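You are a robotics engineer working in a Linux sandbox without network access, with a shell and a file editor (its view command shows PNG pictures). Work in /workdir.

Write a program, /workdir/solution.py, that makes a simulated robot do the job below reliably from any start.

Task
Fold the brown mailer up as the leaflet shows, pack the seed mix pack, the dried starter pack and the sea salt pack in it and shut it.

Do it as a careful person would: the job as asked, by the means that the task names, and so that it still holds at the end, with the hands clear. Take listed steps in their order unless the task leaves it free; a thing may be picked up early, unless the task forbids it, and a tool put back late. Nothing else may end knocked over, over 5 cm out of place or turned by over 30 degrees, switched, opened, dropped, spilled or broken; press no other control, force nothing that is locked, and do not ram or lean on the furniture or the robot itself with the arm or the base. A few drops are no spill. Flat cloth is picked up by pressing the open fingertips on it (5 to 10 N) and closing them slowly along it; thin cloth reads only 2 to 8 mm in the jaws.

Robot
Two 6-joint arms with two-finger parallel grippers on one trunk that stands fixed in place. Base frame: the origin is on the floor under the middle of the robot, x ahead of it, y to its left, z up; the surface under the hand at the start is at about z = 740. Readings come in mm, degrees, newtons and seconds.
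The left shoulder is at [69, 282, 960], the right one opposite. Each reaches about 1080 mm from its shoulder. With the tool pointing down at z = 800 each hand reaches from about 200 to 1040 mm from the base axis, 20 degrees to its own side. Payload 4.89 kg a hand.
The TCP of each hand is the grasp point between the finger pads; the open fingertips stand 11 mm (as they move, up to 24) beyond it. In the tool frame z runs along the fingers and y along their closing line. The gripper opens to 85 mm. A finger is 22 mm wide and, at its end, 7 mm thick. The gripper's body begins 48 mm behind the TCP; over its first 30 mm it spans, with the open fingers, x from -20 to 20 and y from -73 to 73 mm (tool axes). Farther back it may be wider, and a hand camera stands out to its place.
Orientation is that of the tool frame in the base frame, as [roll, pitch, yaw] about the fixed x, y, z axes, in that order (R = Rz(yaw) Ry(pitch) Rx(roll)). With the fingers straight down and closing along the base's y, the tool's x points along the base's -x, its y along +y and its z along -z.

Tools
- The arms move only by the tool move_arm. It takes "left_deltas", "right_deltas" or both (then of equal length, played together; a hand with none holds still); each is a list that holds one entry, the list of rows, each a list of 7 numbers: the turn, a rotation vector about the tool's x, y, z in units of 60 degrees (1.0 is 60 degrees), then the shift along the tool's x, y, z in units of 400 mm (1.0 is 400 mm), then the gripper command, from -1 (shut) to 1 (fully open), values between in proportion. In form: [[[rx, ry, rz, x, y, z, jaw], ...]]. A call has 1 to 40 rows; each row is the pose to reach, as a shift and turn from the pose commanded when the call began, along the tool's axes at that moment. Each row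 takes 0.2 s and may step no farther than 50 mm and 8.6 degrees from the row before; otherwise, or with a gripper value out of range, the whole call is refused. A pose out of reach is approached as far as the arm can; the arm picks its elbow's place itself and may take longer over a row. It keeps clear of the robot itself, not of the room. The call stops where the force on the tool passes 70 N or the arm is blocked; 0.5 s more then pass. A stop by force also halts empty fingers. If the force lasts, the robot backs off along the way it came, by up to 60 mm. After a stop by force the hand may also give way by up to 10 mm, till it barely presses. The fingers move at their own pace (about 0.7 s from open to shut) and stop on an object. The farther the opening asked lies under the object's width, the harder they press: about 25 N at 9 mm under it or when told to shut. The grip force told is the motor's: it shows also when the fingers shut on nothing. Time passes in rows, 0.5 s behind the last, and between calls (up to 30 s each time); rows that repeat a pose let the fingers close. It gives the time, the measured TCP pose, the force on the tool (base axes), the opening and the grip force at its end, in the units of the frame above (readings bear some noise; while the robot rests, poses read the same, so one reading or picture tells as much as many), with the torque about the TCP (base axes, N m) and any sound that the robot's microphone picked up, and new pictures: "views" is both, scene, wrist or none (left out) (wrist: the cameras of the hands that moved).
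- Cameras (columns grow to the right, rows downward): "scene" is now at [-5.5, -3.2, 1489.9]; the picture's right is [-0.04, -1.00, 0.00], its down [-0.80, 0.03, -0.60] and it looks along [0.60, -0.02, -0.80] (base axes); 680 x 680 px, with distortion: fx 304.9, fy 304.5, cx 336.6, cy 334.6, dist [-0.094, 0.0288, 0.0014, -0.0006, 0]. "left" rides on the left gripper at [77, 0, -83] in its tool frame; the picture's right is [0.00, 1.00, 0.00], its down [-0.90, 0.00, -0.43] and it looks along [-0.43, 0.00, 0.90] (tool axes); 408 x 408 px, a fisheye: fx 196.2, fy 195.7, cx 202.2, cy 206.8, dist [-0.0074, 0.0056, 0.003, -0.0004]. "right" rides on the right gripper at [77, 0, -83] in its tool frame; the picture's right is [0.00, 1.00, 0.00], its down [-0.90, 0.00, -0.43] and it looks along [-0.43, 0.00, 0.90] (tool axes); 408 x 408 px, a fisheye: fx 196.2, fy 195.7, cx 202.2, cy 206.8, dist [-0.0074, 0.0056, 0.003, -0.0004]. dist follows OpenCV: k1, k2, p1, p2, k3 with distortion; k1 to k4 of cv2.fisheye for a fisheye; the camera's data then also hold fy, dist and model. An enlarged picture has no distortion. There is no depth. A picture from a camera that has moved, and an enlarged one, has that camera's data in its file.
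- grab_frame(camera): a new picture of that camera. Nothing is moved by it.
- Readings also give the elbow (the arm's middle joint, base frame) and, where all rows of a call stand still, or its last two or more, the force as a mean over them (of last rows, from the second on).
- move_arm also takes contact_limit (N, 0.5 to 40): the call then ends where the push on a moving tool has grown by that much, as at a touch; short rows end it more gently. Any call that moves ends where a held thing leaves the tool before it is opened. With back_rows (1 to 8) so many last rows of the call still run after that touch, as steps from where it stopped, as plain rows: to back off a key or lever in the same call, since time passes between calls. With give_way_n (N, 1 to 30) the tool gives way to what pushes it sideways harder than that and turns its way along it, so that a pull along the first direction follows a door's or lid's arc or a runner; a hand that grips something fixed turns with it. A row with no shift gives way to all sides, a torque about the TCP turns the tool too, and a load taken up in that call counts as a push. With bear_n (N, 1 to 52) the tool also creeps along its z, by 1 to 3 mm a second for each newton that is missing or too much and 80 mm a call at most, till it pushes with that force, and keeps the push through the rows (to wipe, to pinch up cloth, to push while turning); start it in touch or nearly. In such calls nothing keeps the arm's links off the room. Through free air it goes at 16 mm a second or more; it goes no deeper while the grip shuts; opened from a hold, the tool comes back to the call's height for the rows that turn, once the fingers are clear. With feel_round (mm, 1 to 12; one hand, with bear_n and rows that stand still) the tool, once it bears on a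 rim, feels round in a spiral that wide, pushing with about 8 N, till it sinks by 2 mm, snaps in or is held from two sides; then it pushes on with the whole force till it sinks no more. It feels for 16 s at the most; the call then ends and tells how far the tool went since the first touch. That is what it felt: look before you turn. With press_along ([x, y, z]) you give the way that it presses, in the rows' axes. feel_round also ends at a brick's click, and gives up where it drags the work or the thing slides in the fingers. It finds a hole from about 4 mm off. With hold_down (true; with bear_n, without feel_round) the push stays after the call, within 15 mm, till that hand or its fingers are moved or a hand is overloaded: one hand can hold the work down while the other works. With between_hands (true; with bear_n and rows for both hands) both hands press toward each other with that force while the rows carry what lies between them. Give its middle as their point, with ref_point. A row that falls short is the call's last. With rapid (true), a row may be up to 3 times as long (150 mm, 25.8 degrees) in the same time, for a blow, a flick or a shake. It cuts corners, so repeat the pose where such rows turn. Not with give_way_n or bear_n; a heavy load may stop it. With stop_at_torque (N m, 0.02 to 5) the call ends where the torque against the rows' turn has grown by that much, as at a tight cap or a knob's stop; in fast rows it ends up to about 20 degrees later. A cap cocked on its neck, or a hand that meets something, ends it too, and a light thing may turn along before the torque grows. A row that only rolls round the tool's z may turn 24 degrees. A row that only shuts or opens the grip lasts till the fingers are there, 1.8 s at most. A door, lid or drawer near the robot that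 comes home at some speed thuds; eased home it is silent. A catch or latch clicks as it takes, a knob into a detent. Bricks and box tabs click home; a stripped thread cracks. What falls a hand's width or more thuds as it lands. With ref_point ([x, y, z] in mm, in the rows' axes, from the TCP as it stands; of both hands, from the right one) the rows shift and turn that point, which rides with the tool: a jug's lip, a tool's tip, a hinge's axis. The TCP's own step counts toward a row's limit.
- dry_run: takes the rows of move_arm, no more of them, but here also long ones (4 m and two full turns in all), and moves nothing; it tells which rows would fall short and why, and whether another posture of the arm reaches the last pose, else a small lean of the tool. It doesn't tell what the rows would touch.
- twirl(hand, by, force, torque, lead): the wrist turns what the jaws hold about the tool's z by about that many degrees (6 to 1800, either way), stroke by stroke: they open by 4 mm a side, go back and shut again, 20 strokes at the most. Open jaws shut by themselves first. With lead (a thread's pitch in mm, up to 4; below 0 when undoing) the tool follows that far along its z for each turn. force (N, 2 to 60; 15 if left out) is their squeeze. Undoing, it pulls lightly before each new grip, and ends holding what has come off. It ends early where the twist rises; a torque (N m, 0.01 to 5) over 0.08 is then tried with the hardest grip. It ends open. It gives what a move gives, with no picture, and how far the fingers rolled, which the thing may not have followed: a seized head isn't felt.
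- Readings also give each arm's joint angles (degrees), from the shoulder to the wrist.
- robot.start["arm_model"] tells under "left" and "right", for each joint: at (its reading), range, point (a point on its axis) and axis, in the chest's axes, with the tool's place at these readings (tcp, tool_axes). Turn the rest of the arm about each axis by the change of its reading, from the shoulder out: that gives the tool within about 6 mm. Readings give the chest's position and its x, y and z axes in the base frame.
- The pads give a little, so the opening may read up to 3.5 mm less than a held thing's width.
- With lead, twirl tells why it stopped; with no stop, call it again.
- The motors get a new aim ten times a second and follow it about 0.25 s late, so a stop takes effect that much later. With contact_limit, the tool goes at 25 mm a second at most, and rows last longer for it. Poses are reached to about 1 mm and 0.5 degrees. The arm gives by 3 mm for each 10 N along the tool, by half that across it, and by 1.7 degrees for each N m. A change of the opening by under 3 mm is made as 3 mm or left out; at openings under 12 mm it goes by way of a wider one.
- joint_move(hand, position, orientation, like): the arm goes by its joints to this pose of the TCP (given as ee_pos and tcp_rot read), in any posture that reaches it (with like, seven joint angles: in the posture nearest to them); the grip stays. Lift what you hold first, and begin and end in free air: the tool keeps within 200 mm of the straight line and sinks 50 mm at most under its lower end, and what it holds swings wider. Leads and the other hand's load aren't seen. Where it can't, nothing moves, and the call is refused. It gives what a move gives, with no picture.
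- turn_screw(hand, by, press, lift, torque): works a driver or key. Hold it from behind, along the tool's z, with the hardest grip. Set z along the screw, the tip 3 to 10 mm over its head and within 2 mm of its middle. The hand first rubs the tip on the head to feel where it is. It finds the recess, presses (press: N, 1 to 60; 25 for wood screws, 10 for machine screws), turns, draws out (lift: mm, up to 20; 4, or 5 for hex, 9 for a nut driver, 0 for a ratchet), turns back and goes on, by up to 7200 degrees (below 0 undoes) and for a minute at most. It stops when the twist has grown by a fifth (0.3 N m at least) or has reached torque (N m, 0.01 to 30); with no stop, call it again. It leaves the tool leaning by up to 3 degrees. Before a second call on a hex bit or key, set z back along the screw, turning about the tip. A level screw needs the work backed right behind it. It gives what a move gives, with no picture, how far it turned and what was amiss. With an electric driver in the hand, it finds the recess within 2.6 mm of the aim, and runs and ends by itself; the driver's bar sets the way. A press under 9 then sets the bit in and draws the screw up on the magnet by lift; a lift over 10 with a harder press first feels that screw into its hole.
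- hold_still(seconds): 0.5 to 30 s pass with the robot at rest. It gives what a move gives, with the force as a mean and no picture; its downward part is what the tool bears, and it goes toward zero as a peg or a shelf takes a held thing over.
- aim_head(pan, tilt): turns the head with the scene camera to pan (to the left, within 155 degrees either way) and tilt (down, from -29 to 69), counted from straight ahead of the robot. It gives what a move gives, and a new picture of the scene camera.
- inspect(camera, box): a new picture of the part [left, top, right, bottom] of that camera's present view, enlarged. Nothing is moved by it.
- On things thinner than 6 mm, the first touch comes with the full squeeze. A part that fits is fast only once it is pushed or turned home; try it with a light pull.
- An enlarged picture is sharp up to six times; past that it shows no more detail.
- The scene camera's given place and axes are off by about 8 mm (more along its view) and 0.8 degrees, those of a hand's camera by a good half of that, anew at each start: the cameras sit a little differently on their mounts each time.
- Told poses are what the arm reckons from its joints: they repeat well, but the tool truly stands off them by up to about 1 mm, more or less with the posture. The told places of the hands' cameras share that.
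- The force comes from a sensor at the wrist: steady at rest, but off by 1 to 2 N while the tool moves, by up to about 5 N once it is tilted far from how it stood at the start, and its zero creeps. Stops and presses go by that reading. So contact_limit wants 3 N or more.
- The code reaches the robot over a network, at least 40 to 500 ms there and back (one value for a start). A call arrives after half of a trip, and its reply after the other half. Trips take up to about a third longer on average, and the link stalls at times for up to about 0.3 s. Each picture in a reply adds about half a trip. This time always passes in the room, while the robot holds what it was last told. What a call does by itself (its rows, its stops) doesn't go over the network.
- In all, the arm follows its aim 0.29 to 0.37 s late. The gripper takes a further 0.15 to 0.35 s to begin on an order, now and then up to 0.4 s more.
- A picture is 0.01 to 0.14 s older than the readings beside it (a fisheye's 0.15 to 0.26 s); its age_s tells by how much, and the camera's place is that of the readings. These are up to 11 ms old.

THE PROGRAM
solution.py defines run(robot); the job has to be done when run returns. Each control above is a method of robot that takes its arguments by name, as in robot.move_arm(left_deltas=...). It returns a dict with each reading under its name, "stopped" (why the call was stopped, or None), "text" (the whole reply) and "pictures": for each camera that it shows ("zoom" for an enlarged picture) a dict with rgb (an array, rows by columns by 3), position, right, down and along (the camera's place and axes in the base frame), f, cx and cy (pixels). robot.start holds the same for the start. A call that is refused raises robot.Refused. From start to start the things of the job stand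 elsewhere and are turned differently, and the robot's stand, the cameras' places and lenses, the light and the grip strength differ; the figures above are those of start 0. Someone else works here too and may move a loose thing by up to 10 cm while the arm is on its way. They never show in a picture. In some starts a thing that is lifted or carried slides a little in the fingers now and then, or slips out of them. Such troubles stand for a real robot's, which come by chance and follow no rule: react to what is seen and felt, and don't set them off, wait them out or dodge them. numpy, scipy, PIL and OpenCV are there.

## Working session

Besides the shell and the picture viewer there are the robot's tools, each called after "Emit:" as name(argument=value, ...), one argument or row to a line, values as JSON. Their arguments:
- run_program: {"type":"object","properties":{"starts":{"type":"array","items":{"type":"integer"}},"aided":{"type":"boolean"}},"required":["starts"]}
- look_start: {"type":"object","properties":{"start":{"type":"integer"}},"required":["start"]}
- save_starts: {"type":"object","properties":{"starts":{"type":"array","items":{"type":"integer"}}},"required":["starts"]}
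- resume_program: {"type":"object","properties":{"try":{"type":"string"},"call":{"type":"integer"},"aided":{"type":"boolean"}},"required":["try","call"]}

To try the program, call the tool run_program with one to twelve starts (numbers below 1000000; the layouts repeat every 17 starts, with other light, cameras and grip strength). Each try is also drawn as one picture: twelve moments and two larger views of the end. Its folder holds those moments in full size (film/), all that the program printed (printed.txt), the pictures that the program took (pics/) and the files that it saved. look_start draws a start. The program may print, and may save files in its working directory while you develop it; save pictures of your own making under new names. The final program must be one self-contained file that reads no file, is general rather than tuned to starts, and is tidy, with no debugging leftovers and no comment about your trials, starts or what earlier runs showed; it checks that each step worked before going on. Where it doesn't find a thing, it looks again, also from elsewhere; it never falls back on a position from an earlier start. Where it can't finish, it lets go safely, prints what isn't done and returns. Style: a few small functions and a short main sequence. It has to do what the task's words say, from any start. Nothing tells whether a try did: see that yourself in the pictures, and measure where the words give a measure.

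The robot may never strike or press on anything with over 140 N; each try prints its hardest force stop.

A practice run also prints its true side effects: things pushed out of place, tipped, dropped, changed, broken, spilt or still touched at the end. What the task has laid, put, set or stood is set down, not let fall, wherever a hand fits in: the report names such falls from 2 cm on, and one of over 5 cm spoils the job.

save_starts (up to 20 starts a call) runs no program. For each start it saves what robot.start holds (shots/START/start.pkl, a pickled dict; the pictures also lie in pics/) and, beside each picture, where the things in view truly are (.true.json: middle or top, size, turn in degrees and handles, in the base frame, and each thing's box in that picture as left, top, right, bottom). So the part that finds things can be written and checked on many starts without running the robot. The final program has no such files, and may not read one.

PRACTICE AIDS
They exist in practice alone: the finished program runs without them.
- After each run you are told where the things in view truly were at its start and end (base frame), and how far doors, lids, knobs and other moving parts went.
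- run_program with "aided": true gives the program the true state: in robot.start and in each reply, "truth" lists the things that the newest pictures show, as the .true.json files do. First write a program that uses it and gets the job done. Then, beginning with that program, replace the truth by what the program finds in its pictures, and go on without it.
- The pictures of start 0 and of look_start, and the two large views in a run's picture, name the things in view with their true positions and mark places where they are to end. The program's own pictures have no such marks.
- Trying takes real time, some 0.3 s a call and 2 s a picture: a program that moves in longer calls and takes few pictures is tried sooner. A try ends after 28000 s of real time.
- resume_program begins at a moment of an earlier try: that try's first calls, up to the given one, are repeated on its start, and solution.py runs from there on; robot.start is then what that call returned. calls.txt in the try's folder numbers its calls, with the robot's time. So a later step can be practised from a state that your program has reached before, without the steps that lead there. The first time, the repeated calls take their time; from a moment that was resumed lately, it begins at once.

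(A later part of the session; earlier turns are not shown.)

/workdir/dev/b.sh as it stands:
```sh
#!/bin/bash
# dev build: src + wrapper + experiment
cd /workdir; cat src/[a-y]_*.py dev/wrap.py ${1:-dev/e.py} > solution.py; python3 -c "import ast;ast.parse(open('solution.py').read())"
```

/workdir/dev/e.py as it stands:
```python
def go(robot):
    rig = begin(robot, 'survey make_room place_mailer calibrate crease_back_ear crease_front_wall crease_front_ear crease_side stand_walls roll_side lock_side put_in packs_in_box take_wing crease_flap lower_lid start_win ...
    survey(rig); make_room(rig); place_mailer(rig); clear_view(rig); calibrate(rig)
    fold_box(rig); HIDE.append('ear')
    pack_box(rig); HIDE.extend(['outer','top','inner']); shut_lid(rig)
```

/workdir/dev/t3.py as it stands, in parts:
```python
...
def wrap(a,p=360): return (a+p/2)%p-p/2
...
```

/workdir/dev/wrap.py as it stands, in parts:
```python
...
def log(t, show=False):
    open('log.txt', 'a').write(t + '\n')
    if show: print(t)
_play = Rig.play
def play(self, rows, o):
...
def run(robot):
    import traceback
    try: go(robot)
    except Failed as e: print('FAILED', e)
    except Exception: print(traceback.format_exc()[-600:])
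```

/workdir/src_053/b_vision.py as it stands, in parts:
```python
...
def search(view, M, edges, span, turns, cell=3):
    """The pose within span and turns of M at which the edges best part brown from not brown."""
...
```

```bash
cd /workdir; cp -r src src_055; cat > dev/s.sh <<'EOF'
#!/bin/bash
# s.sh run_dir_glob stepname [nth] : the calls of that step in each start
cd /workdir; for d in runs/$1*; do echo $d; awk -v s="$2" -v k=${3:-1} '{ if ($0 ~ /true in M|^c[0-9]+ t[0-9]+ [a-z_]{3,}/) { if (index($3, s)==1 && ++c==k) { printf "%s", buf; print; exit }; buf="" } else buf = buf $0 "\n" }' $d/log.txt | sed 's/  */ /g; s/\[ /[/g' | cut -c1-170; done
EOF
chmod +x dev/s.sh; dev/s.sh 055 stand_walls; dev/s.sh 055 crease_front_ear; dev/s.sh 055 crease_flap; dev/s.sh 055 lower_lid
```

```text
runs/055_start10
c222 t509 l n4 goal [-19.8 -0. 159.1] at [-21.7 -0.1 98.9] w59.8 F[-0.1 0.7 -0.3] the held thing left the tool; the comman
c223 t510 l n2 goal [-19.8 -0. 159.1] at [-20. -0.1 159.3] w59.8 F[0. 0.1 -0.7] 
c224 t513 l n6 goal [-230. -0. 170.] at [-229.2 -0.5 170.1] w0.0 F[0.2 0.1 -0.9] 
c225 t514 r n1 goal [255. -0.3 160.2] at [254.8 0.1 160.1] w0.0 F[1.8 -1. -1.3] 
c226 t518 r n11 goal [25. -0. 14.] at [24.5 0. 14.5] w60.5 F[-0.2 0.3 0.1] 
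c227 t520 r n6 cont=3 goal [25. -0. -1.] at [24.6 0.2 3.4] w60.5 F[0. 0.8 0.5] the force on the tool changed by as muc
c228 t522 r n4 hold=True,bear=35 goal [24.6 0.2 3.3] at [24.1 0.5 2.7] w64.8 F[1.3 -6.8 32.7] 
 fit [446.8 -2.2] -86.9 share 0.62
c230 t527 l n15 goal [-103. 100.4 36.7] at [-102.8 99.7 36.8] w85.0 F[-0.5 0.7 -0.6] 
c231 t532 l n19 goal [-103. 1.4 79.8] at [-102.8 2.7 82.5] w85.0 F[-0.2 2.7 4.4] 
c232 t534 l n4 goal [-103. -0. 72.] at [-103.2 0.7 75. ] w85.8 F[-0.4 2.7 5.2] 
c233 t536 l n4 goal [-103. 0.8 67.9] at [-102.6 2.1 72. ] w70.7 F[-0.9 1.6 7.5] 
c234 t540 l n4 goal [-103. 1.7 64. ] at [-102.3 2.4 68. ] w55.6 F[-0.7 1.2 7.1] 
c235 t542 l n4 goal [-103. 2.5 61.5] at [-102.3 4. 67.4] w39.9 F[-0.6 0.5 2.1] the held thing left the tool; the comman
c236 t544 l n4 goal [-103. 2.5 61.5] at [-102.7 2.9 63.8] w40.9 F[-0.2 0.9 7.9] 
c237 t544 stand_walls true in M [-0.1 1.3] -0.1 tilt 0 |BW=88 FW=81 LBE=94 LFE=93 RBE=91 RFE=93 ROW=43
runs/055_start3
c216 t372 l n4 goal [-19.8 -0.1 158.8] at [-20. 0.1 66.5] w60.1 F[0.2 -0.1 -0.2] the held thing left the tool; the comman
c217 t373 l n3 goal [-19.8 -0.1 158.8] at [-19.7 -0.6 159.1] w60.1 F[-0.1 0. 0.1] 
c218 t376 l n6 goal [-230. -0. 170.] at [-229.7 -0.3 170.3] w0.0 F[-0.1 -0.8 0.1] 
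c219 t376 r n1 goal [255.1 0. 160.8] at [254.8 0.6 160.2] w0.0 F[-1.7 2. -1. ] 
c220 t379 r n11 goal [25. -0. 14.] at [24.8 0.6 13.4] w60.1 F[0.1 -0.4 -0.2] 
c221 t381 r n5 cont=3 goal [25. -0. -1.] at [25. 0.7 3.5] w60.5 F[-0.4 -0.5 1.5] the force on the tool changed by as muc
c222 t383 r n4 hold=True,bear=35 goal [25. 0.7 3.4] at [24.4 0.6 2.8] w65.7 F[1. -8.6 33.8] 
 fit [603.3 -1.1] -88.0 share 0.49
 fit [603.2 -0.7] -88.2 share 0.48
c225 t388 l n15 goal [-103. 100.4 36.7] at [-103.3 99.7 36.8] w84.9 F[-0.8 0.3 0.5] 
c226 t392 l n19 goal [-103. 1.4 79.8] at [-103.4 3.4 83.6] w85.9 F[-0.4 3. 6.6] 
c227 t394 l n4 goal [-103. 0. 72.] at [-103.2 0.9 76.4] w85.6 F[-1.2 1.3 8.7] 
c228 t395 l n4 goal [-103. 0.8 67.9] at [-102.3 2.1 73.2] w70.7 F[-0.7 1. 11. ] 
c229 t397 l n4 goal [-103. 1.7 64. ] at [-102.7 2.5 68. ] w54.9 F[-0.7 1.2 8.2] 
c230 t400 l n4 goal [-103. 2.5 61.5] at [-103. 2.1 64.7] w39.7 F[-0.7 0.5 7. ] 
c231 t400 stand_walls true in M [1.2 -1.3] -0.2 tilt 0 |BW=84 FW=86 LBE=92 LFE=91 RBE=90 RFE=91 ROW=44
runs/055_start7
c189 t373 l n4 goal [-20. -0.7 159.5] at [-21. -0.6 99.1] w60.4 F[0.2 -0.7 -0.4] the held thing left the tool; the comman
c190 t374 l n2 goal [-20. -0.7 159.5] at [-20.1 -0.5 159.3] w60.4 F[0.5 -0.4 -0.8] 
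c191 t376 l n6 goal [-230. -0. 170.] at [-230.2 -0.8 170.4] w0.0 F[0.1 0.1 -0.4] 
c192 t377 r n1 goal [255.1 0. 161. ] at [254.8 1. 159.6] w0.0 F[1.1 2.3 -2.7] 
c193 t381 r n11 goal [25. 0. 14.] at [24.7 0.5 13.9] w60.8 F[-0.1 -0. -0.2] 
c194 t383 r n5 cont=3 goal [25. 0. -1.] at [24.6 0.7 3.3] w60.8 F[-1. 0.4 0.7] the force on the tool changed by as muc
c195 t385 r n4 hold=True,bear=35 goal [24.6 0.7 3.1] at [24.2 0.6 2.7] w62.4 F[1.6 -8.5 34.8] 
 fit [549.1 2.9] -91.0 share 0.46
 fit [548.8 3.8] -91.1 share 0.46
c198 t390 l n15 goal [-103. 100.4 36.7] at [-103.6 99.5 37.4] w85.2 F[0.2 -0.2 0.1] 
c199 t394 l n19 goal [-103. 1.4 79.8] at [-102.6 2.7 83.4] w86.4 F[0.3 2.3 6.2] 
c200 t396 l n4 goal [-103. -0. 72.] at [-103.4 0.7 76.2] w85.6 F[-0.3 1.2 7.6] 
c201 t398 l n4 goal [-103. 0.8 67.9] at [-103. 1.9 72.4] w69.2 F[0.3 1.6 8.7] 
c202 t400 l n4 goal [-103. 1.7 64. ] at [-102.4 2.6 68. ] w54.4 F[0.4 1.3 8.2] 
c203 t403 l n4 goal [-103. 2.5 61.5] at [-102.9 2.4 64.1] w39.6 F[0.7 -0.1 6.6] 
c204 t403 stand_walls true in M [0.8 -0.8] 0.1 tilt 0 |BW=84 FW=88 LBE=92 LFE=92 RBE=90 RFE=93 ROW=43
runs/055_start10
 fit [446.9 -3.3] -87.1 share 0.84
c181 t400 r n14 goal [150. -119. 42.] at [150. -118.5 42.4] w0.0 F[0.7 -0. -0.5] 
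c182 t407 r n23 goal [80. -69. 42.] at [80.6 -68.8 41.3] w50.4 F[0.7 0.1 -0.4] 
c183 t410 r n9 goal [80. -59.5 42. ] at [80.2 -60.6 41.4] w11.5 F[0.4 -0.7 -0.5] 
c184 t416 r n21 goal [145. -69. 100.] at [145.3 -69.4 99.3] w50.0 F[0.7 -0. -0.9] 
c185 t416 crease_front_ear(1,) true in M [-0.2 1.1] 0.0 tilt 0 |FW=68 LBE=91 RBE=91 RFE=93
runs/055_start3
 fit [603.2 -0.9] -88.4 share 0.87
c176 t288 r n14 goal [150. -119. 42.] at [149.7 -118.7 41.6] w0.0 F[-0.7 0.8 0.2] 
c177 t293 r n23 goal [80. -69. 42.] at [80.1 -68.7 42.3] w49.9 F[0.5 0.9 -0.3] 
c178 t295 r n9 goal [80. -59.5 42. ] at [79.6 -60.1 41.9] w10.5 F[-3.1 -1.7 -0.4] 
c179 t300 r n21 goal [145. -69. 100.] at [145.2 -68.8 99.7] w49.9 F[-0.7 1. -0.4] 
c180 t300 crease_front_ear(1,) true in M [2. -1.3] 0.0 tilt 0 |FW=68 LBE=89 RBE=90 RFE=91
runs/055_start7
 fit [547.8 2.7] -91.2 share 0.91
c149 t282 r n14 goal [150. -119. 42.] at [149.7 -118.7 41.5] w0.0 F[0.2 1.1 -0.3] 
c150 t287 r n23 goal [80. -69. 42.] at [80.1 -68.6 42.2] w50.0 F[1.8 1.3 -0.4] 
c151 t290 r n9 goal [80. -59.5 42. ] at [79.4 -60. 41.9] w9.2 F[0.9 -1.2 -2.4] 
c152 t294 r n20 goal [145. -69. 100.] at [145.6 -68.8 99.6] w50.4 F[0.6 1.1 -1.6] 
c153 t294 crease_front_ear(1,) true in M [-0.3 -0.8] 0.2 tilt 0 |FW=68 LBE=90 RBE=90 RFE=93
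runs/055_start10
c361 t833 r n18 goal [-80.8 94.4 248.4] at [-80.5 95.9 247.1] w0.0 F[0.4 0.3 -0.2] 
c362 t837 r n14 goal [-80.8 6. 191.7] at [-80.6 8. 193.2] w0.0 F[0.6 2.2 3.9] 
c363 t841 r n14 goal [-60.8 54.2 302.8] at [-60.2 55.1 301.5] w0.0 F[0.2 -0. -0.4] 
c364 t844 r n7 goal [200. 66. 310.] at [200.1 66.3 310.4] w0.0 F[0.4 -0.2 -0.2] 
c365 t844 crease_flap true in M [-0.6 3.5] 0.3 tilt 0 |BW=90 FW=89 TF=50 tabl(100.3,0.8)
runs/055_start3
c355 t617 r n19 goal [-80.8 94.4 248.4] at [-80.9 95.6 247. ] w0.0 F[-0.4 0.9 -0.3] 
c356 t620 r n14 goal [-80.8 6. 191.7] at [-80.5 6.8 193.4] w0.0 F[-0.2 2.3 3.2] 
c357 t624 r n14 goal [-60.8 54.2 302.8] at [-60.3 54.2 302.4] w0.0 F[-0.6 0.7 -0.8] 
c358 t626 r n7 goal [200. 66. 310.] at [200.9 66.2 309.9] w0.0 F[-1. 0.8 -0.3] 
c359 t626 crease_flap true in M [0.5 1.9] -0.4 tilt 0 |BW=90 FW=89 TF=49 tabl(100.2,0.3)
runs/055_start7
c328 t649 r n18 goal [-80.8 94.4 248.4] at [-81.4 94.6 248.7] w0.0 F[-0. 0.6 -0.8] 
c329 t652 r n14 goal [-80.8 6. 191.7] at [-80.4 6.7 193.2] w0.0 F[0.2 2.6 2.2] 
c330 t656 r n14 goal [-60.8 54.2 302.8] at [-60.4 53.8 302.5] w0.0 F[0. 1.3 -1.2] 
c331 t659 r n7 goal [200. 66. 310.] at [199.8 67. 309.6] w0.0 F[-0. 1. -1.] 
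c332 t659 crease_flap true in M [-1.5 0.2] -0.6 tilt 0 |BW=90 FW=89 TF=49 tabl(100.4,0.4)
runs/055_start10
c369 t857 r n15 goal [96.3 165. 152.4] at [96.3 165.4 152.1] w3.1 F[0. 0.7 0.9] 
c369 t857 l n15 goal [-96.3 165. 152.4] at [-96.4 165.6 152. ] w2.8 F[1. -1.1 -0.2] 
c370 t861 r n12 goal [96.3 -20.5 98.5] at [96.1 -20.1 97.7] w3.1 F[-0.3 -0.6 0.6] 
c370 t861 l n12 goal [-96.3 -20.5 98.5] at [-96.7 -20.5 99. ] w2.8 F[4.4 0.6 4.3] 
c371 t861 lower_lid true in M [0.6 5. ] 0.3 tilt 0 |LLW=90 RLW=91 tabr(100.3,0.8) tabl(100.4,0.8)
runs/055_start3
c363 t636 r n15 goal [96.3 44.5 152.4] at [96.7 44.8 152.4] w3.1 F[0.2 -1.9 0.1] 
c363 t636 l n15 goal [-96.3 44.5 152.4] at [-96.2 44.4 152.8] w3.1 F[0.3 -2.4 3.3] 
c364 t639 r n12 goal [96.3 -20.5 98.5] at [96.5 -20.5 99. ] w3.1 F[-1.1 -1.8 1.4] 
c364 t639 l n12 goal [-96.3 -20.5 98.5] at [-96.7 -19.7 98.2] w2.8 F[1.1 -2.4 2.3] 
c365 t639 lower_lid true in M [-0.4 4.9] -0.7 tilt 0 |LLW=91 RLW=90 tabr(100.2,1.2) tabl(100.2,0.3)
runs/055_start7
c336 t670 r n15 goal [96.3 64.8 152.4] at [96.8 64.5 152.7] w3.2 F[3.3 0.8 -0.6] 
c336 t670 l n15 goal [-96.3 64.8 152.4] at [-96.3 64.8 153. ] w2.8 F[-1.7 -2.3 -0.5] 
c337 t673 r n12 goal [96.3 -20.5 98.5] at [96.2 -20.4 98.1] w2.8 F[3.7 1.1 -1. ] 
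c337 t673 l n12 goal [-96.3 -20.5 98.5] at [-96.9 -20.6 98.8] w2.8 F[-3.3 -3.7 4.2] 
c338 t673 lower_lid true in M [-0.3 4. ] 0.1 tilt 0 |LLW=91 RLW=91 tabr(100.3,0.9) tabl(100.4,0.4)
```

```bash
cd /workdir; python3 - <<'EOF'
p='dev/wrap.py'; s=open(p).read()
s=s.replace("    if show: print(t)\n","    if show: open('show.txt', 'a').write(t + '\\n')\n")
s=s.replace("    try: go(robot)\n","    try: go(robot); print('DONE')\n")
open(p,'w').write(s)
EOF
cat > dev/p.sh <<'EOF'
#!/bin/bash
# p.sh RUNglob [pattern] : checkpoints
cd /workdir; n=${1:-$(ls runs | tail -1 | cut -d_ -f1)}; for d in runs/${n}*; do echo $d; grep -E "${2:-.}" $d/show.txt | cut -c1-${3:-200} | sed 's/  */ /g; s/\[ /[/g; s/true in M //; s/tilt 0 //'; done
EOF
dev/b.sh
```

```text
(no output)
```

Emit:
run_program(
  starts=[15,14,6,11,5,8],
  aided=true,
)

```text
start 15: the program ran to its end; ended at 735 s after 383 calls; force stops 0; side effects: none; picture: runs/056_start15/film.png
truly, at the start (base frame, mm): brown mailer middle [775.0, 163.0, 741.0], turned 138.0 degrees; seed mix pack middle [936.0, 391.0, 748.0], turned -22.0 degrees; brown mailer inside top [772.0, 160.0, 743.0], turned 138.0 degrees; dried starter pack middle [669.0, 458.0, 748.0], turned -127.0 degrees; sea salt pack middle [729.0, -255.0, 748.0], turned -101.0 degrees; brown mailer tuck flap middle [582.0, -55.0, 741.0], turned to -0.0 degrees (shut 90.0, open 0.0); brown mailer lid middle [644.0, 15.0, 741.0], turned to -0.0 degrees (shut 90.0, open 0.0); brown mailer left lid wing middle [736.0, -67.0, 741.0], turned to 0.0 degrees (shut 90.0, open 0.0); brown mailer right lid wing middle [551.0, 97.0, 741.0], turned to 0.0 degrees (shut 90.0, open 0.0); brown mailer right inner wall middle [610.0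, 310.0, 741.0], turned to 0.0 degrees (shut 90.0, open 0.0); brown mailer back wall middle [709.0, 88.0, 741.0], turned to -0.0 degrees (shut 90.0, open 0.0); brown mailer right wall top middle [638.0, 284.0, 741.0], turned to 0.0 degrees (shut 90.0, open 0.0); brown mailer right outer wall middle [667.0, 258.0, 741.0], turned to 0.0 degrees (shut 90.0, open 0.0); brown mailer right back ear middle [610.0, 178.0, 741.0], turned to 0.0 degrees (shut 90.0, open 0.0); brown mailer left back ear middle [810.0, 1.0, 741.0], turned to 0.0 degrees (shut 90.0, open 0.0); brown mailer right front ear middle [740.0, 325.0, 741.0], turned to -0.0 degrees (shut 90.0, open 0.0)
truly, at the end (base frame, mm): brown mailer middle [615.0, 3.0, 741.0], turned -92.0 degrees; seed mix pack middle [617.0, -58.0, 751.0], turned -2.0 degrees; brown mailer inside top [619.0, 3.0, 743.0], turned -92.0 degrees; dried starter pack middle [619.0, 62.0, 751.0], turned 177.0 degrees; sea salt pack middle [617.0, 3.0, 751.0], turned 178.0 degrees; brown mailer left wall top middle [619.0, 108.0, 813.0], turned to 88.9 degrees (shut 90.0, open 0.0); brown mailer right wall top middle [611.0, -102.0, 813.0], turned to 87.0 degrees (shut 90.0, open 0.0); brown mailer left outer wall middle [619.0, 112.0, 777.0], turned to 89.6 degrees (shut 90.0, open 0.0); brown mailer right outer wall middle [611.0, -105.0, 777.0], turned to 89.6 degrees (shut 90.0, open 0.0); brown mailer left lid wing middle [619.0, 101.0, 784.0], turned to 89.2 degrees (shut 90.0, open 0.0); brown mailer right lid wing middle [612.0, -94.0, 784.0], turned to 89.2 degrees (shut 90.0, open 0.0); brown mailer left inner wall middle [619.0, 105.0, 778.0], turned to 90.5 degrees (shut 90.0, open 0.0); brown mailer right inner wall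 middle [611.0, -98.0, 778.0], turned to 92.4 degrees (shut 90.0, open 0.0); brown mailer left front ear middle [584.0, 110.0, 776.0], turned to 89.6 degrees (shut 90.0, open 0.0); brown mailer right front ear middle [575.0, -100.0, 776.0], turned to 89.6 degrees (shut 90.0, open 0.0); brown mailer lid middle [615.0, 3.0, 811.0], turned to 90.5 degrees (shut 90.0, open 0.0)
truly, parts that move: brown mailer tuck flap turns from 90 (shut) to 0 (open) degrees: -0 at the start, -0 to 111.4 on the way, 89.2 at the end; brown mailer lid turns from 90 (shut) to 0 (open) degrees: -0 at the start, -2.1 to 90.5 on the way, 90.5 at the end; brown mailer left lid wing turns from 90 (shut) to 0 (open) degrees: 0 at the start, -0.8 to 91.7 on the way, 89.2 at the end; brown mailer right lid wing turns from 90 (shut) to 0 (open) degrees: 0 at the start, -0.5 to 90.7 on the way, 89.2 at the end; brown mailer right inner wall turns from 90 (shut) to 0 (open) degrees: 0 at the start, 0 to 123 on the way, 92.4 at the end; brown mailer back wall turns from 90 (shut) to 0 (open) degrees: -0 at the start, -0 to 91.1 on the way, 91.1 at the end; brown mailer right wall top turns from 90 (shut) to 0 (open) degrees: 0 at the start, -0.1 to 89.2 on the way, 87 at the end; brown mailer right outer wall turns from 90 (shut) to 0 (open) degrees: 0 at the start, 0 to 92.9 on the way, 89.6 at the end
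DONE

start 14: the program ran to its end; ended at 756 s after 422 calls; force stops 0; side effects: none; picture: runs/056_start14/film.png
truly, at the start (base frame, mm): brown mailer middle [516.0, -87.0, 741.0], turned -88.0 degrees; seed mix pack middle [681.0, 133.0, 748.0], turned 5.0 degrees; brown mailer inside top [520.0, -87.0, 743.0], turned -88.0 degrees; dried starter pack middle [550.0, 318.0, 748.0], turned 65.0 degrees; sea salt pack middle [556.0, -480.0, 748.0], turned -44.0 degrees; brown mailer right wall top middle [524.0, -270.0, 741.0], turned to 0.0 degrees (shut 90.0, open 0.0); brown mailer right outer wall middle [522.0, -231.0, 741.0], turned to 0.0 degrees (shut 90.0, open 0.0); brown mailer right back ear middle [620.0, -217.0, 741.0], turned to 0.0 degrees (shut 90.0, open 0.0); brown mailer right inner wall middle [525.0, -308.0, 741.0], turned to 0.0 degrees (shut 90.0, open 0.0); brown mailer right front ear middle [423.0, -225.0, 741.0], turned to -0.0 degrees (shut 90.0, open 0.0); brown mailer right lid wing middle [719.0, -202.0, 741.0], turned to 0.0 degrees (shut 90.0, open 0.0); brown mailer back wall middle [615.0, -83.0, 741.0], turned to -0.0 degrees (shut 90.0, open 0.0); brown mailer left inner wall middle [506.0, 134.0, 741.0], turned to 0.0 degrees (shut 90.0, open 0.0); brown mailer left back ear middle [608.0, 51.0, 741.0], turned to 0.0 degrees (shut 90.0, open 0.0); brown mailer left lid wing middle [708.0, 45.0, 741.0], turned to 0.0 degrees (shut 90.0, open 0.0); brown mailer left wall top middle [508.0, 96.0, 741.0], turned to 0.0 degrees (shut 90.0, open 0.0)
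truly, at the end (base frame, mm): brown mailer middle [590.0, -6.0, 741.0], turned -91.0 degrees; seed mix pack middle [590.0, -66.0, 751.0], turned -1.0 degrees; dried starter pack middle [592.0, 53.0, 751.0], turned -2.0 degrees; sea salt pack middle [592.0, -7.0, 751.0], turned 0.0 degrees; brown mailer left wall top middle [593.0, 99.0, 813.0], turned to 87.8 degrees (shut 90.0, open 0.0); brown mailer right wall top middle [587.0, -111.0, 813.0], turned to 84.5 degrees (shut 90.0, open 0.0); brown mailer left outer wall middle [593.0, 103.0, 777.0], turned to 89.6 degrees (shut 90.0, open 0.0); brown mailer right outer wall middle [587.0, -114.0, 777.0], turned to 89.6 degrees (shut 90.0, open 0.0); brown mailer left lid wing middle [593.0, 92.0, 784.0], turned to 89.1 degrees (shut 90.0, open 0.0); brown mailer right lid wing middle [588.0, -103.0, 784.0], turned to 89.2 degrees (shut 90.0, open 0.0); brown mailer right inner wall middle [587.0, -107.0, 778.0], turned to 94.8 degrees (shut 90.0, open 0.0); brown mailer left inner wall middle [593.0, 96.0, 778.0], turned to 91.6 degrees (shut 90.0, open 0.0); brown mailer left front ear middle [557.0, 100.0, 776.0], turned to 89.6 degrees (shut 90.0, open 0.0); brown mailer right front ear middle [552.0, -110.0, 776.0], turned to 89.6 degrees (shut 90.0, open 0.0); brown mailer lid middle [590.0, -6.0, 810.0], turned to 90.9 degrees (shut 90.0, open 0.0); brown mailer back wall middle [653.0, -7.0, 777.0], turned to 91.1 degrees (shut 90.0, open 0.0)
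truly, parts that move: brown mailer right wall top turns from 90 (shut) to 0 (open) degrees: 0 at the start, -0.3 to 87.1 on the way, 84.5 at the end; brown mailer right outer wall turns from 90 (shut) to 0 (open) degrees: 0 at the start, 0 to 92.2 on the way, 89.6 at the end; brown mailer right back ear turns from 90 (shut) to 0 (open) degrees: 0 at the start, 0 to 172 on the way, 89.6 at the end; brown mailer right inner wall turns from 90 (shut) to 0 (open) degrees: 0 at the start, 0 to 122.9 on the way, 94.8 at the end; brown mailer right front ear turns from 90 (shut) to 0 (open) degrees: -0 at the start, -9.8 to 166.7 on the way, 89.6 at the end; brown mailer right lid wing turns from 90 (shut) to 0 (open) degrees: 0 at the start, -1.5 to 90.7 on the way, 89.2 at the end; brown mailer back wall turns from 90 (shut) to 0 (open) degrees: -0 at the start, -0 to 91.1 on the way, 91.1 at the end; brown mailer left inner wall turns from 90 (shut) to 0 (open) degrees: 0 at the start, 0 to 120.7 on the way, 91.6 at the end
DONE

start 6: the program ran to its end; ended at 738 s after 426 calls; force stops 0; side effects: none; picture: runs/056_start6/film.png
truly, at the start (base frame, mm): brown mailer middle [645.0, 41.0, 741.0], turned 157.0 degrees; seed mix pack middle [666.0, 415.0, 748.0], turned 140.0 degrees; brown mailer inside top [643.0, 37.0, 743.0], turned 157.0 degrees; dried starter pack middle [595.0, 278.0, 748.0], turned 92.0 degrees; sea salt pack middle [540.0, -364.0, 748.0], turned 77.0 degrees; brown mailer left lid wing middle [680.0, -190.0, 741.0], turned to 0.0 degrees (shut 90.0, open 0.0); brown mailer tuck flap middle [529.0, -227.0, 741.0], turned to -0.0 degrees (shut 90.0, open 0.0); brown mailer lid middle [566.0, -140.0, 741.0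], turned to -0.0 degrees (shut 90.0, open 0.0); brown mailer left back ear middle [729.0, -102.0, 741.0], turned to 0.0 degrees (shut 90.0, open 0.0); brown mailer back wall middle [605.0, -50.0, 741.0], turned to -0.0 degrees (shut 90.0, open 0.0); brown mailer right lid wing middle [453.0, -92.0, 741.0], turned to 0.0 degrees (shut 90.0, open 0.0); brown mailer left outer wall middle [777.0, -16.0, 741.0], turned to 0.0 degrees (shut 90.0, open 0.0); brown mailer left wall top middle [813.0, -31.0, 741.0], turned to 0.0 degrees (shut 90.0, open 0.0); brown mailer right back ear middle [483.0, 4.0, 741.0], turned to 0.0 degrees (shut 90.0, open 0.0); brown mailer left inner wall middle [848.0, -46.0, 741.0], turned to 0.0 degrees (shut 90.0, open 0.0); brown mailer right front ear middle [561.0, 184.0, 741.0], turned to -0.0 degrees (shut 90.0, open 0.0)
truly, at the end (base frame, mm): brown mailer middle [591.0, 1.0, 741.0], turned -91.0 degrees; seed mix pack middle [592.0, -60.0, 751.0], turned 179.0 degrees; brown mailer inside top [595.0, 1.0, 743.0], turned -91.0 degrees; dried starter pack middle [595.0, 61.0, 751.0], turned 179.0 degrees; sea salt pack middle [592.0, 1.0, 751.0], turned -1.0 degrees; brown mailer right wall top middle [588.0, -104.0, 813.0], turned to 82.5 degrees (shut 90.0, open 0.0); brown mailer left wall top middle [593.0, 106.0, 812.0], turned to 91.5 degrees (shut 90.0, open 0.0); brown mailer left outer wall middle [593.0, 109.0, 777.0], turned to 89.6 degrees (shut 90.0, open 0.0); brown mailer right outer wall middle [588.0, -108.0, 777.0], turned to 89.7 degrees (shut 90.0, open 0.0); brown mailer left lid wing middle [593.0, 98.0, 784.0], turned to 89.2 degrees (shut 90.0, open 0.0); brown mailer right lid wing middle [589.0, -97.0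, 784.0], turned to 89.2 degrees (shut 90.0, open 0.0); brown mailer right inner wall middle [589.0, -101.0, 778.0], turned to 96.9 degrees (shut 90.0, open 0.0); brown mailer left inner wall middle [593.0, 102.0, 777.0], turned to 87.9 degrees (shut 90.0, open 0.0); brown mailer left front ear middle [557.0, 107.0, 776.0], turned to 89.6 degrees (shut 90.0, open 0.0); brown mailer right front ear middle [553.0, -104.0, 776.0], turned to 89.6 degrees (shut 90.0, open 0.0); brown mailer lid middle [591.0, 1.0, 811.0], turned to 90.7 degrees (shut 90.0, open 0.0)
truly, parts that move: brown mailer left lid wing turns from 90 (shut) to 0 (open) degrees: 0 at the start, -0.2 to 91.4 on the way, 89.2 at the end; brown mailer tuck flap turns from 90 (shut) to 0 (open) degrees: -0 at the start, -0 to 110.2 on the way, 88.9 at the end; brown mailer lid turns from 90 (shut) to 0 (open) degrees: -0 at the start, -2.2 to 90.7 on the way, 90.7 at the end; brown mailer left back ear turns from 90 (shut) to 0 (open) degrees: 0 at the start, 0 to 172 on the way, 89.6 at the end; brown mailer back wall turns from 90 (shut) to 0 (open) degrees: -0 at the start, -0 to 91.1 on the way, 91.1 at the end; brown mailer right lid wing turns from 90 (shut) to 0 (open) degrees: 0 at the start, -0.4 to 90.4 on the way, 89.2 at the end; brown mailer left outer wall turns from 90 (shut) to 0 (open) degrees: 0 at the start, 0 to 90.3 on the way, 89.6 at the end; brown mailer left wall top turns from 90 (shut) to 0 (open) degrees: 0 at the start, -0.1 to 92.6 on the way, 91.5 at the end
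DONE

start 11: the program ran to its end; ended at 742 s after 407 calls; force stops 0; side effects: none; picture: runs/056_start11/film.png
truly, at the start (base frame, mm): brown mailer middle [747.0, 101.0, 741.0], turned -55.0 degrees; seed mix pack middle [886.0, 513.0, 748.0], turned 43.0 degrees; brown mailer inside top [751.0, 103.0, 743.0], turned -55.0 degrees; dried starter pack middle [663.0, 396.0, 748.0], turned -60.0 degrees; sea salt pack middle [678.0, -273.0, 748.0], turned -10.0 degrees; brown mailer front wall middle [666.0, 44.0, 741.0], turned to 0.0 degrees (shut 90.0, open 0.0); brown mailer right front ear middle [744.0, -65.0, 741.0], turned to -0.0 degrees (shut 90.0, open 0.0); brown mailer left inner wall middle [621.0, 282.0, 741.0], turned to 0.0 degrees (shut 90.0, open 0.0); brown mailer left wall top middle [643.0, 251.0, 741.0], turned to 0.0 degrees (shut 90.0, open 0.0); brown mailer left front ear middle [590.0, 154.0, 741.0], turned to -0.0 degrees (shut 90.0, open 0.0); brown mailer left outer wall middle [665.0, 219.0, 741.0], turned to 0.0 degrees (shut 90.0, open 0.0); brown mailer left back ear middle [751.0, 267.0, 741.0], turned to 0.0 degrees (shut 90.0, open 0.0); brown mailer right outer wall middle [830.0, -17.0, 741.0], turned to 0.0 degrees (shut 90.0, open 0.0); brown mailer right wall top middle [852.0, -49.0, 741.0], turned to 0.0 degrees (shut 90.0, open 0.0)
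truly, at the end (base frame, mm): brown mailer middle [667.0, 0.0, 741.0], turned -91.0 degrees; seed mix pack middle [667.0, -60.0, 751.0], turned -1.0 degrees; brown mailer inside top [671.0, 0.0, 743.0], turned -91.0 degrees; dried starter pack middle [670.0, 60.0, 751.0], turned -2.0 degrees; sea salt pack middle [670.0, 0.0, 751.0], turned -3.0 degrees; brown mailer left wall top middle [668.0, 105.0, 813.0], turned to 89.0 degrees (shut 90.0, open 0.0); brown mailer right wall top middle [665.0, -105.0, 813.0], turned to 85.5 degrees (shut 90.0, open 0.0); brown mailer left outer wall middle [668.0, 109.0, 777.0], turned to 89.6 degrees (shut 90.0, open 0.0); brown mailer right outer wall middle [665.0, -108.0, 777.0], turned to 89.6 degrees (shut 90.0, open 0.0); brown mailer left lid wing middle [668.0, 98.0, 784.0], turned to 88.9 degrees (shut 90.0, open 0.0); brown mailer right lid wing middle [665.0, -97.0, 784.0], turned to 89.2 degrees (shut 90.0, open 0.0); brown mailer left inner wall middle [668.0, 102.0, 778.0], turned to 90.6 degrees (shut 90.0, open 0.0); brown mailer right inner wall middle [665.0, -101.0, 778.0], turned to 93.9 degrees (shut 90.0, open 0.0); brown mailer left front ear middle [633.0, 106.0, 776.0], turned to 89.6 degrees (shut 90.0, open 0.0); brown mailer right front ear middle [629.0, -104.0, 776.0], turned to 89.6 degrees (shut 90.0, open 0.0); brown mailer lid middle [667.0, 0.0, 811.0], turned to 90.3 degrees (shut 90.0, open 0.0)
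truly, parts that move: brown mailer front wall turns from 90 (shut) to 0 (open) degrees: 0 at the start, 0 to 139.9 on the way, 89.2 at the end; brown mailer right front ear turns from 90 (shut) to 0 (open) degrees: -0 at the start, -8.8 to 169 on the way, 89.6 at the end; brown mailer left inner wall turns from 90 (shut) to 0 (open) degrees: 0 at the start, 0 to 122 on the way, 90.6 at the end; brown mailer left wall top turns from 90 (shut) to 0 (open) degrees: 0 at the start, -0.2 to 90.2 on the way, 89 at the end; brown mailer left front ear turns from 90 (shut) to 0 (open) degrees: -0 at the start, -8.8 to 167.1 on the way, 89.6 at the end; brown mailer left outer wall turns from 90 (shut) to 0 (open) degrees: 0 at the start, 0 to 90.4 on the way, 89.6 at the end; brown mailer left back ear turns from 90 (shut) to 0 (open) degrees: 0 at the start, 0 to 172 on the way, 89.6 at the end; brown mailer right outer wall turns from 90 (shut) to 0 (open) degrees: 0 at the start, 0 to 91.3 on the way, 89.6 at the end
DONE

start 5: the program ran to its end; ended at 703 s after 333 calls; force stops 0; side effects: none; picture: runs/056_start5/film.png
truly, at the start (base frame, mm): brown mailer middle [641.0, -34.0, 741.0], turned -97.0 degrees; seed mix pack middle [752.0, 348.0, 748.0], turned -16.0 degrees; brown mailer inside top [645.0, -34.0, 743.0], turned -97.0 degrees; dried starter pack middle [574.0, 412.0, 748.0], turned -122.0 degrees; sea salt pack middle [839.0, -345.0, 748.0], turned -24.0 degrees; brown mailer right front ear middle [527.0, -154.0, 741.0], turned to -0.0 degrees (shut 90.0, open 0.0); brown mailer right outer wall middle [623.0, -177.0, 741.0], turned to 0.0 degrees (shut 90.0, open 0.0); brown mailer front wall middle [542.0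, -22.0, 741.0], turned to 0.0 degrees (shut 90.0, open 0.0); brown mailer right wall top middle [618.0, -215.0, 741.0], turned to 0.0 degrees (shut 90.0, open 0.0); brown mailer right inner wall middle [613.0, -253.0, 741.0], turned to 0.0 degrees (shut 90.0, open 0.0); brown mailer right back ear middle [722.0, -179.0, 741.0], turned to 0.0 degrees (shut 90.0, open 0.0); brown mailer back wall middle [740.0, -46.0, 741.0], turned to -0.0 degrees (shut 90.0, open 0.0); brown mailer left front ear middle [560.0, 111.0, 741.0], turned to -0.0 degrees (shut 90.0, open 0.0); brown mailer left outer wall middle [659.0, 109.0, 741.0], turned to 0.0 degrees (shut 90.0, open 0.0); brown mailer right lid wing middle [822.0, -181.0, 741.0], turned to 0.0 degrees (shut 90.0, open 0.0); brown mailer left inner wall middle [668.0, 186.0, 741.0], turned to 0.0 degrees (shut 90.0, open 0.0)
truly, at the end (base frame, mm): brown mailer middle [619.0, 1.0, 741.0], turned -92.0 degrees; seed mix pack middle [623.0, -59.0, 751.0], turned -1.0 degrees; brown mailer inside top [623.0, 1.0, 743.0], turned -92.0 degrees; dried starter pack middle [624.0, 61.0, 751.0], turned 179.0 degrees; sea salt pack middle [622.0, 0.0, 751.0], turned -1.0 degrees; brown mailer left wall top middle [622.0, 106.0, 812.0], turned to 94.1 degrees (shut 90.0, open 0.0); brown mailer right wall top middle [616.0, -104.0, 813.0], turned to 84.0 degrees (shut 90.0, open 0.0); brown mailer left outer wall middle [622.0, 110.0, 777.0], turned to 89.6 degrees (shut 90.0, open 0.0); brown mailer right outer wall middle [616.0, -107.0, 777.0], turned to 89.6 degrees (shut 90.0, open 0.0); brown mailer left lid wing middle [622.0, 98.0, 784.0], turned to 89.1 degrees (shut 90.0, open 0.0); brown mailer right lid wing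 middle [617.0, -96.0, 784.0], turned to 89.2 degrees (shut 90.0, open 0.0); brown mailer right inner wall middle [616.0, -100.0, 778.0], turned to 95.4 degrees (shut 90.0, open 0.0); brown mailer left inner wall middle [622.0, 102.0, 777.0], turned to 85.4 degrees (shut 90.0, open 0.0); brown mailer left front ear middle [587.0, 107.0, 776.0], turned to 89.6 degrees (shut 90.0, open 0.0); brown mailer right front ear middle [581.0, -103.0, 776.0], turned to 89.6 degrees (shut 90.0, open 0.0); brown mailer lid middle [619.0, 1.0, 811.0], turned to 90.6 degrees (shut 90.0, open 0.0)
truly, parts that move: brown mailer right front ear turns from 90 (shut) to 0 (open) degrees: -0 at the start, -11 to 168.8 on the way, 89.6 at the end; brown mailer right outer wall turns from 90 (shut) to 0 (open) degrees: 0 at the start, 0 to 92.8 on the way, 89.6 at the end; brown mailer front wall turns from 90 (shut) to 0 (open) degrees: 0 at the start, 0 to 141 on the way, 89.2 at the end; brown mailer right wall top turns from 90 (shut) to 0 (open) degrees: 0 at the start, -0.1 to 86.5 on the way, 84 at the end; brown mailer right inner wall turns from 90 (shut) to 0 (open) degrees: 0 at the start, 0 to 130.9 on the way, 95.4 at the end; brown mailer right back ear turns from 90 (shut) to 0 (open) degrees: 0 at the start, 0 to 172 on the way, 89.6 at the end; brown mailer back wall turns from 90 (shut) to 0 (open) degrees: -0 at the start, -0 to 91.1 on the way, 91.1 at the end; brown mailer left front ear turns from 90 (shut) to 0 (open) degrees: -0 at the start, -11 to 166.8 on the way, 89.6 at the end
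DONE

start 8: the program ran to its end; ended at 754 s after 425 calls; force stops 0; side effects: none; picture: runs/056_start8/film.png
truly, at the start (base frame, mm): brown mailer middle [590.0, 9.0, 741.0], turned -124.0 degrees; seed mix pack middle [686.0, 362.0, 748.0], turned 148.0 degrees; brown mailer inside top [593.0, 7.0, 743.0], turned -124.0 degrees; dried starter pack middle [494.0, 306.0, 748.0], turned -44.0 degrees; sea salt pack middle [586.0, -290.0, 748.0], turned 27.0 degrees; brown mailer right outer wall middle [510.0, -111.0, 741.0], turned to 0.0 degrees (shut 90.0, open 0.0); brown mailer right back ear middle [598.0, -157.0, 741.0], turned to 0.0 degrees (shut 90.0, open 0.0); brown mailer right wall top middle [489.0, -143.0, 741.0], turned to 0.0 degrees (shut 90.0, open 0.0); brown mailer right inner wall middle [468.0, -175.0, 741.0], turned to 0.0 degrees (shut 90.0, open 0.0); brown mailer right front ear middle [434.0, -48.0, 741.0], turned to -0.0 degrees (shut 90.0, open 0.0); brown mailer back wall middle [673.0, -46.0, 741.0], turned to -0.0 degrees (shut 90.0, open 0.0); brown mailer left inner wall middle [712.0, 193.0, 741.0], turned to 0.0 degrees (shut 90.0, open 0.0); brown mailer left front ear middle [582.0, 175.0, 741.0], turned to -0.0 degrees (shut 90.0, open 0.0); brown mailer right lid wing middle [686.0, -203.0, 741.0], turned to 0.0 degrees (shut 90.0, open 0.0); brown mailer left wall top middle [691.0, 162.0, 741.0], turned to 0.0 degrees (shut 90.0, open 0.0); brown mailer front wall middle [507.0, 64.0, 741.0], turned to 0.0 degrees (shut 90.0, open 0.0)
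truly, at the end (base frame, mm): brown mailer middle [591.0, 0.0, 741.0], turned -92.0 degrees; seed mix pack middle [585.0, -60.0, 751.0], turned 178.0 degrees; dried starter pack middle [589.0, 59.0, 751.0], turned -2.0 degrees; sea salt pack middle [586.0, 0.0, 751.0], turned -2.0 degrees; brown mailer left wall top middle [595.0, 105.0, 813.0], turned to 87.0 degrees (shut 90.0, open 0.0); brown mailer right wall top middle [586.0, -105.0, 813.0], turned to 85.7 degrees (shut 90.0, open 0.0); brown mailer left outer wall middle [596.0, 108.0, 777.0], turned to 89.6 degrees (shut 90.0, open 0.0); brown mailer right outer wall middle [586.0, -109.0, 777.0], turned to 89.6 degrees (shut 90.0, open 0.0); brown mailer left lid wing middle [595.0, 97.0, 784.0], turned to 89.1 degrees (shut 90.0, open 0.0); brown mailer right lid wing middle [587.0, -98.0, 784.0], turned to 89.2 degrees (shut 90.0, open 0.0); brown mailer left inner wall middle [595.0, 101.0, 778.0], turned to 92.4 degrees (shut 90.0, open 0.0); brown mailer right inner wall middle [586.0, -101.0, 778.0], turned to 93.7 degrees (shut 90.0, open 0.0); brown mailer left front ear middle [560.0, 106.0, 776.0], turned to 89.6 degrees (shut 90.0, open 0.0); brown mailer right front ear middle [551.0, -104.0, 776.0], turned to 89.6 degrees (shut 90.0, open 0.0); brown mailer lid middle [591.0, 0.0, 811.0], turned to 90.4 degrees (shut 90.0, open 0.0); brown mailer tuck flap middle [529.0, 2.0, 777.0], turned to 89.2 degrees (shut 90.0, open 0.0)
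truly, parts that move: brown mailer right outer wall turns from 90 (shut) to 0 (open) degrees: 0 at the start, 0 to 91.6 on the way, 89.6 at the end; brown mailer right back ear turns from 90 (shut) to 0 (open) degrees: 0 at the start, 0 to 172 on the way, 89.6 at the end; brown mailer right wall top turns from 90 (shut) to 0 (open) degrees: 0 at the start, -0.8 to 88.2 on the way, 85.7 at the end; brown mailer right inner wall turns from 90 (shut) to 0 (open) degrees: 0 at the start, 0 to 122 on the way, 93.7 at the end; brown mailer right front ear turns from 90 (shut) to 0 (open) degrees: -0 at the start, -11.5 to 167.8 on the way, 89.6 at the end; brown mailer back wall turns from 90 (shut) to 0 (open) degrees: -0 at the start, -0 to 91.1 on the way, 91.1 at the end; brown mailer left inner wall turns from 90 (shut) to 0 (open) degrees: 0 at the start, 0 to 121.7 on the way, 92.4 at the end; brown mailer left front ear turns from 90 (shut) to 0 (open) degrees: -0 at the start, -11.5 to 172 on the way, 89.6 at the end
DONE
```

```bash
cd /workdir; cat > dev/sum.py <<'EOF'
import sys, glob, re
for d in sorted(sum((glob.glob('/workdir/runs/%s*' % a) for a in sys.argv[1:]), [])):
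    L = open(d + '/show.txt').read().split('\n'); out = []; last = 0; extra = []
    for l in L:
        m = re.match(r'c(\d+) t(\d+) (\w+)(\(.*?\))?', l)
        if m:
            n = int(m[1]); name = ''.join(w[0] for w in m[3].split('_'))
            e = re.search(r'true in M \[(.*?)\] (\S+)', l)
            err = ''
            if e and m[3] in ('calibrate', 'stand_walls', 'lock_side', 'take_wing', 'lower_lid'):
                x, y = map(float, e[1].split()); err = '(%.0f,%.0f,%.0f)' % (x, y, float(e[2]))
            out.append('%s%d%s' % (name, n - last, err)); last = n
            if 'RAISED' in l: extra.append(l[:200])
        elif '!!' in l and 'click, click' not in l: extra.append(l.strip())
    print(d.split('/')[-1], ' '.join(out), *extra)
EOF
python3 dev/sum.py 056; for d in runs/056*; do grep -h "share" $d/log.txt | awk '{printf "%s ", $NF}'; echo; done
```

```text
056_start11 c19(-1,0,0) s1 mr37 pm26 c19(-0,-0,0) cbe20 cbe46 cfw21 cfe6 cfe13 cs23 sw16(-0,-0,0) rs5 ls12(-0,-1,-2) cs17 rs4 ls9(-1,-5,-0) pi22 pib5 pi18 pib5 pi18 pib6 tw6(-1,-0,-0) cf5 tw3(-1,3,0) ll3(-0,5,0) sw9 tf9 sl4
056_start14 c19(-0,-0,-1) s1 mr37 pm14 c19(-1,-1,-0) cbe19 cbe48 cfw20 cfe6 cfe13 cs23 sw17(0,-0,-1) rs5 ls11(1,-4,-2) cs17 rs4 ls11(0,-6,-1) pi24 pib6 pi17 pib5 pi18 pib5 pi18 pib6 tw6(-1,-1,-1) cf5 tw3(-0,2,-0) ll3(-0,4,-0) sw9 tf9 sl4
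056_start15 c19(-0,0,-1) s1 mr21 pm44 c19(-0,0,-0) cbe18 cbe22 cfw21 cfe6 cfe13 cs22 sw16(0,-0,-0) rs5 ls11(-0,-3,-2) cs16 rs5 ls9(-1,-7,-0) pi22 pib5 pi20 pib5 pi18 pib6 tw6(0,0,-0) cf5 tw3(0,2,-0) ll3(-1,4,-1) sw9 tf9 sl4
056_start5 c19(0,-0,-0) s1 mr5 pm14 c19(0,-0,-0) cbe19 cbe23 cfw20 cfe6 cfe13 cs22 sw16(1,-0,-0) rs5 ls10(-0,-1,-2) cs16 rs4 ls8(-1,-4,-0) pi22 pib5 pi18 pib5 pi18 pib6 tw6(-1,-1,-1) cf5 tw3(0,2,-0) ll3(-0,4,-0) sw9 tf9 sl4
056_start6 c19(-1,-0,0) s1 mr21 pm38 c19(0,1,-0) cbe45 cbe48 cfw21 cfe6 cfe13 cs23 sw16(0,1,-0) rs5 ls11(-0,-3,-3) cs16 rs4 ls7(-0,-7,-1) pi22 pib5 pi18 pib5 pi18 pib6 tw6(-0,-0,-0) cf5 tw3(-0,2,-0) ll3(-0,4,-0) sw9 tf9 sl4
056_start8 c19(1,0,-0) s1 mr37 pm20 c19(1,-1,0) cbe45 cbe49 cfw20 cfe6 cfe13 cs22 sw16(1,-1,-0) rs5 ls9(0,-2,-2) cs17 rs5 ls9(-1,-5,-0) pi22 pib5 pi18 pib5 pi18 pib6 tw6(1,2,-0) cf5 tw3(1,2,0) ll3(-0,4,-0) sw9 tf9 sl4
0.42 0.80 1.00 1.00 1.00 1.00 0.82 0.99 0.99 1.00 0.75 0.81 0.79 0.77 0.78 0.74 0.69 0.48 0.48 1.00 1.00 1.00 1.00 
0.42 0.80 1.00 1.00 1.00 1.00 0.95 0.97 0.82 0.78 0.79 0.88 0.87 0.88 0.77 0.56 0.56 1.00 1.00 1.00 1.00 1.00 
0.53 0.72 1.00 1.00 1.00 0.89 0.93 0.96 0.91 0.99 0.97 1.00 0.73 0.84 0.84 0.87 0.86 0.90 0.74 0.55 0.55 1.00 1.00 1.00 1.00 
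1.00 0.78 1.00 1.00 0.98 1.00 0.74 0.84 0.84 0.88 0.88 0.87 0.72 0.54 0.55 1.00 1.00 1.00 1.00 
0.52 0.61 1.00 1.00 1.00 0.98 0.95 0.89 0.97 0.98 0.99 0.72 0.83 0.82 0.90 0.91 0.90 0.69 0.47 0.48 1.00 1.00 1.00 1.00 
1.00 0.51 1.00 1.00 1.00 1.00 0.86 0.97 0.98 0.71 0.80 0.79 0.88 0.90 0.89 0.73 0.48 0.48 1.00 1.00 1.00 1.00 
```

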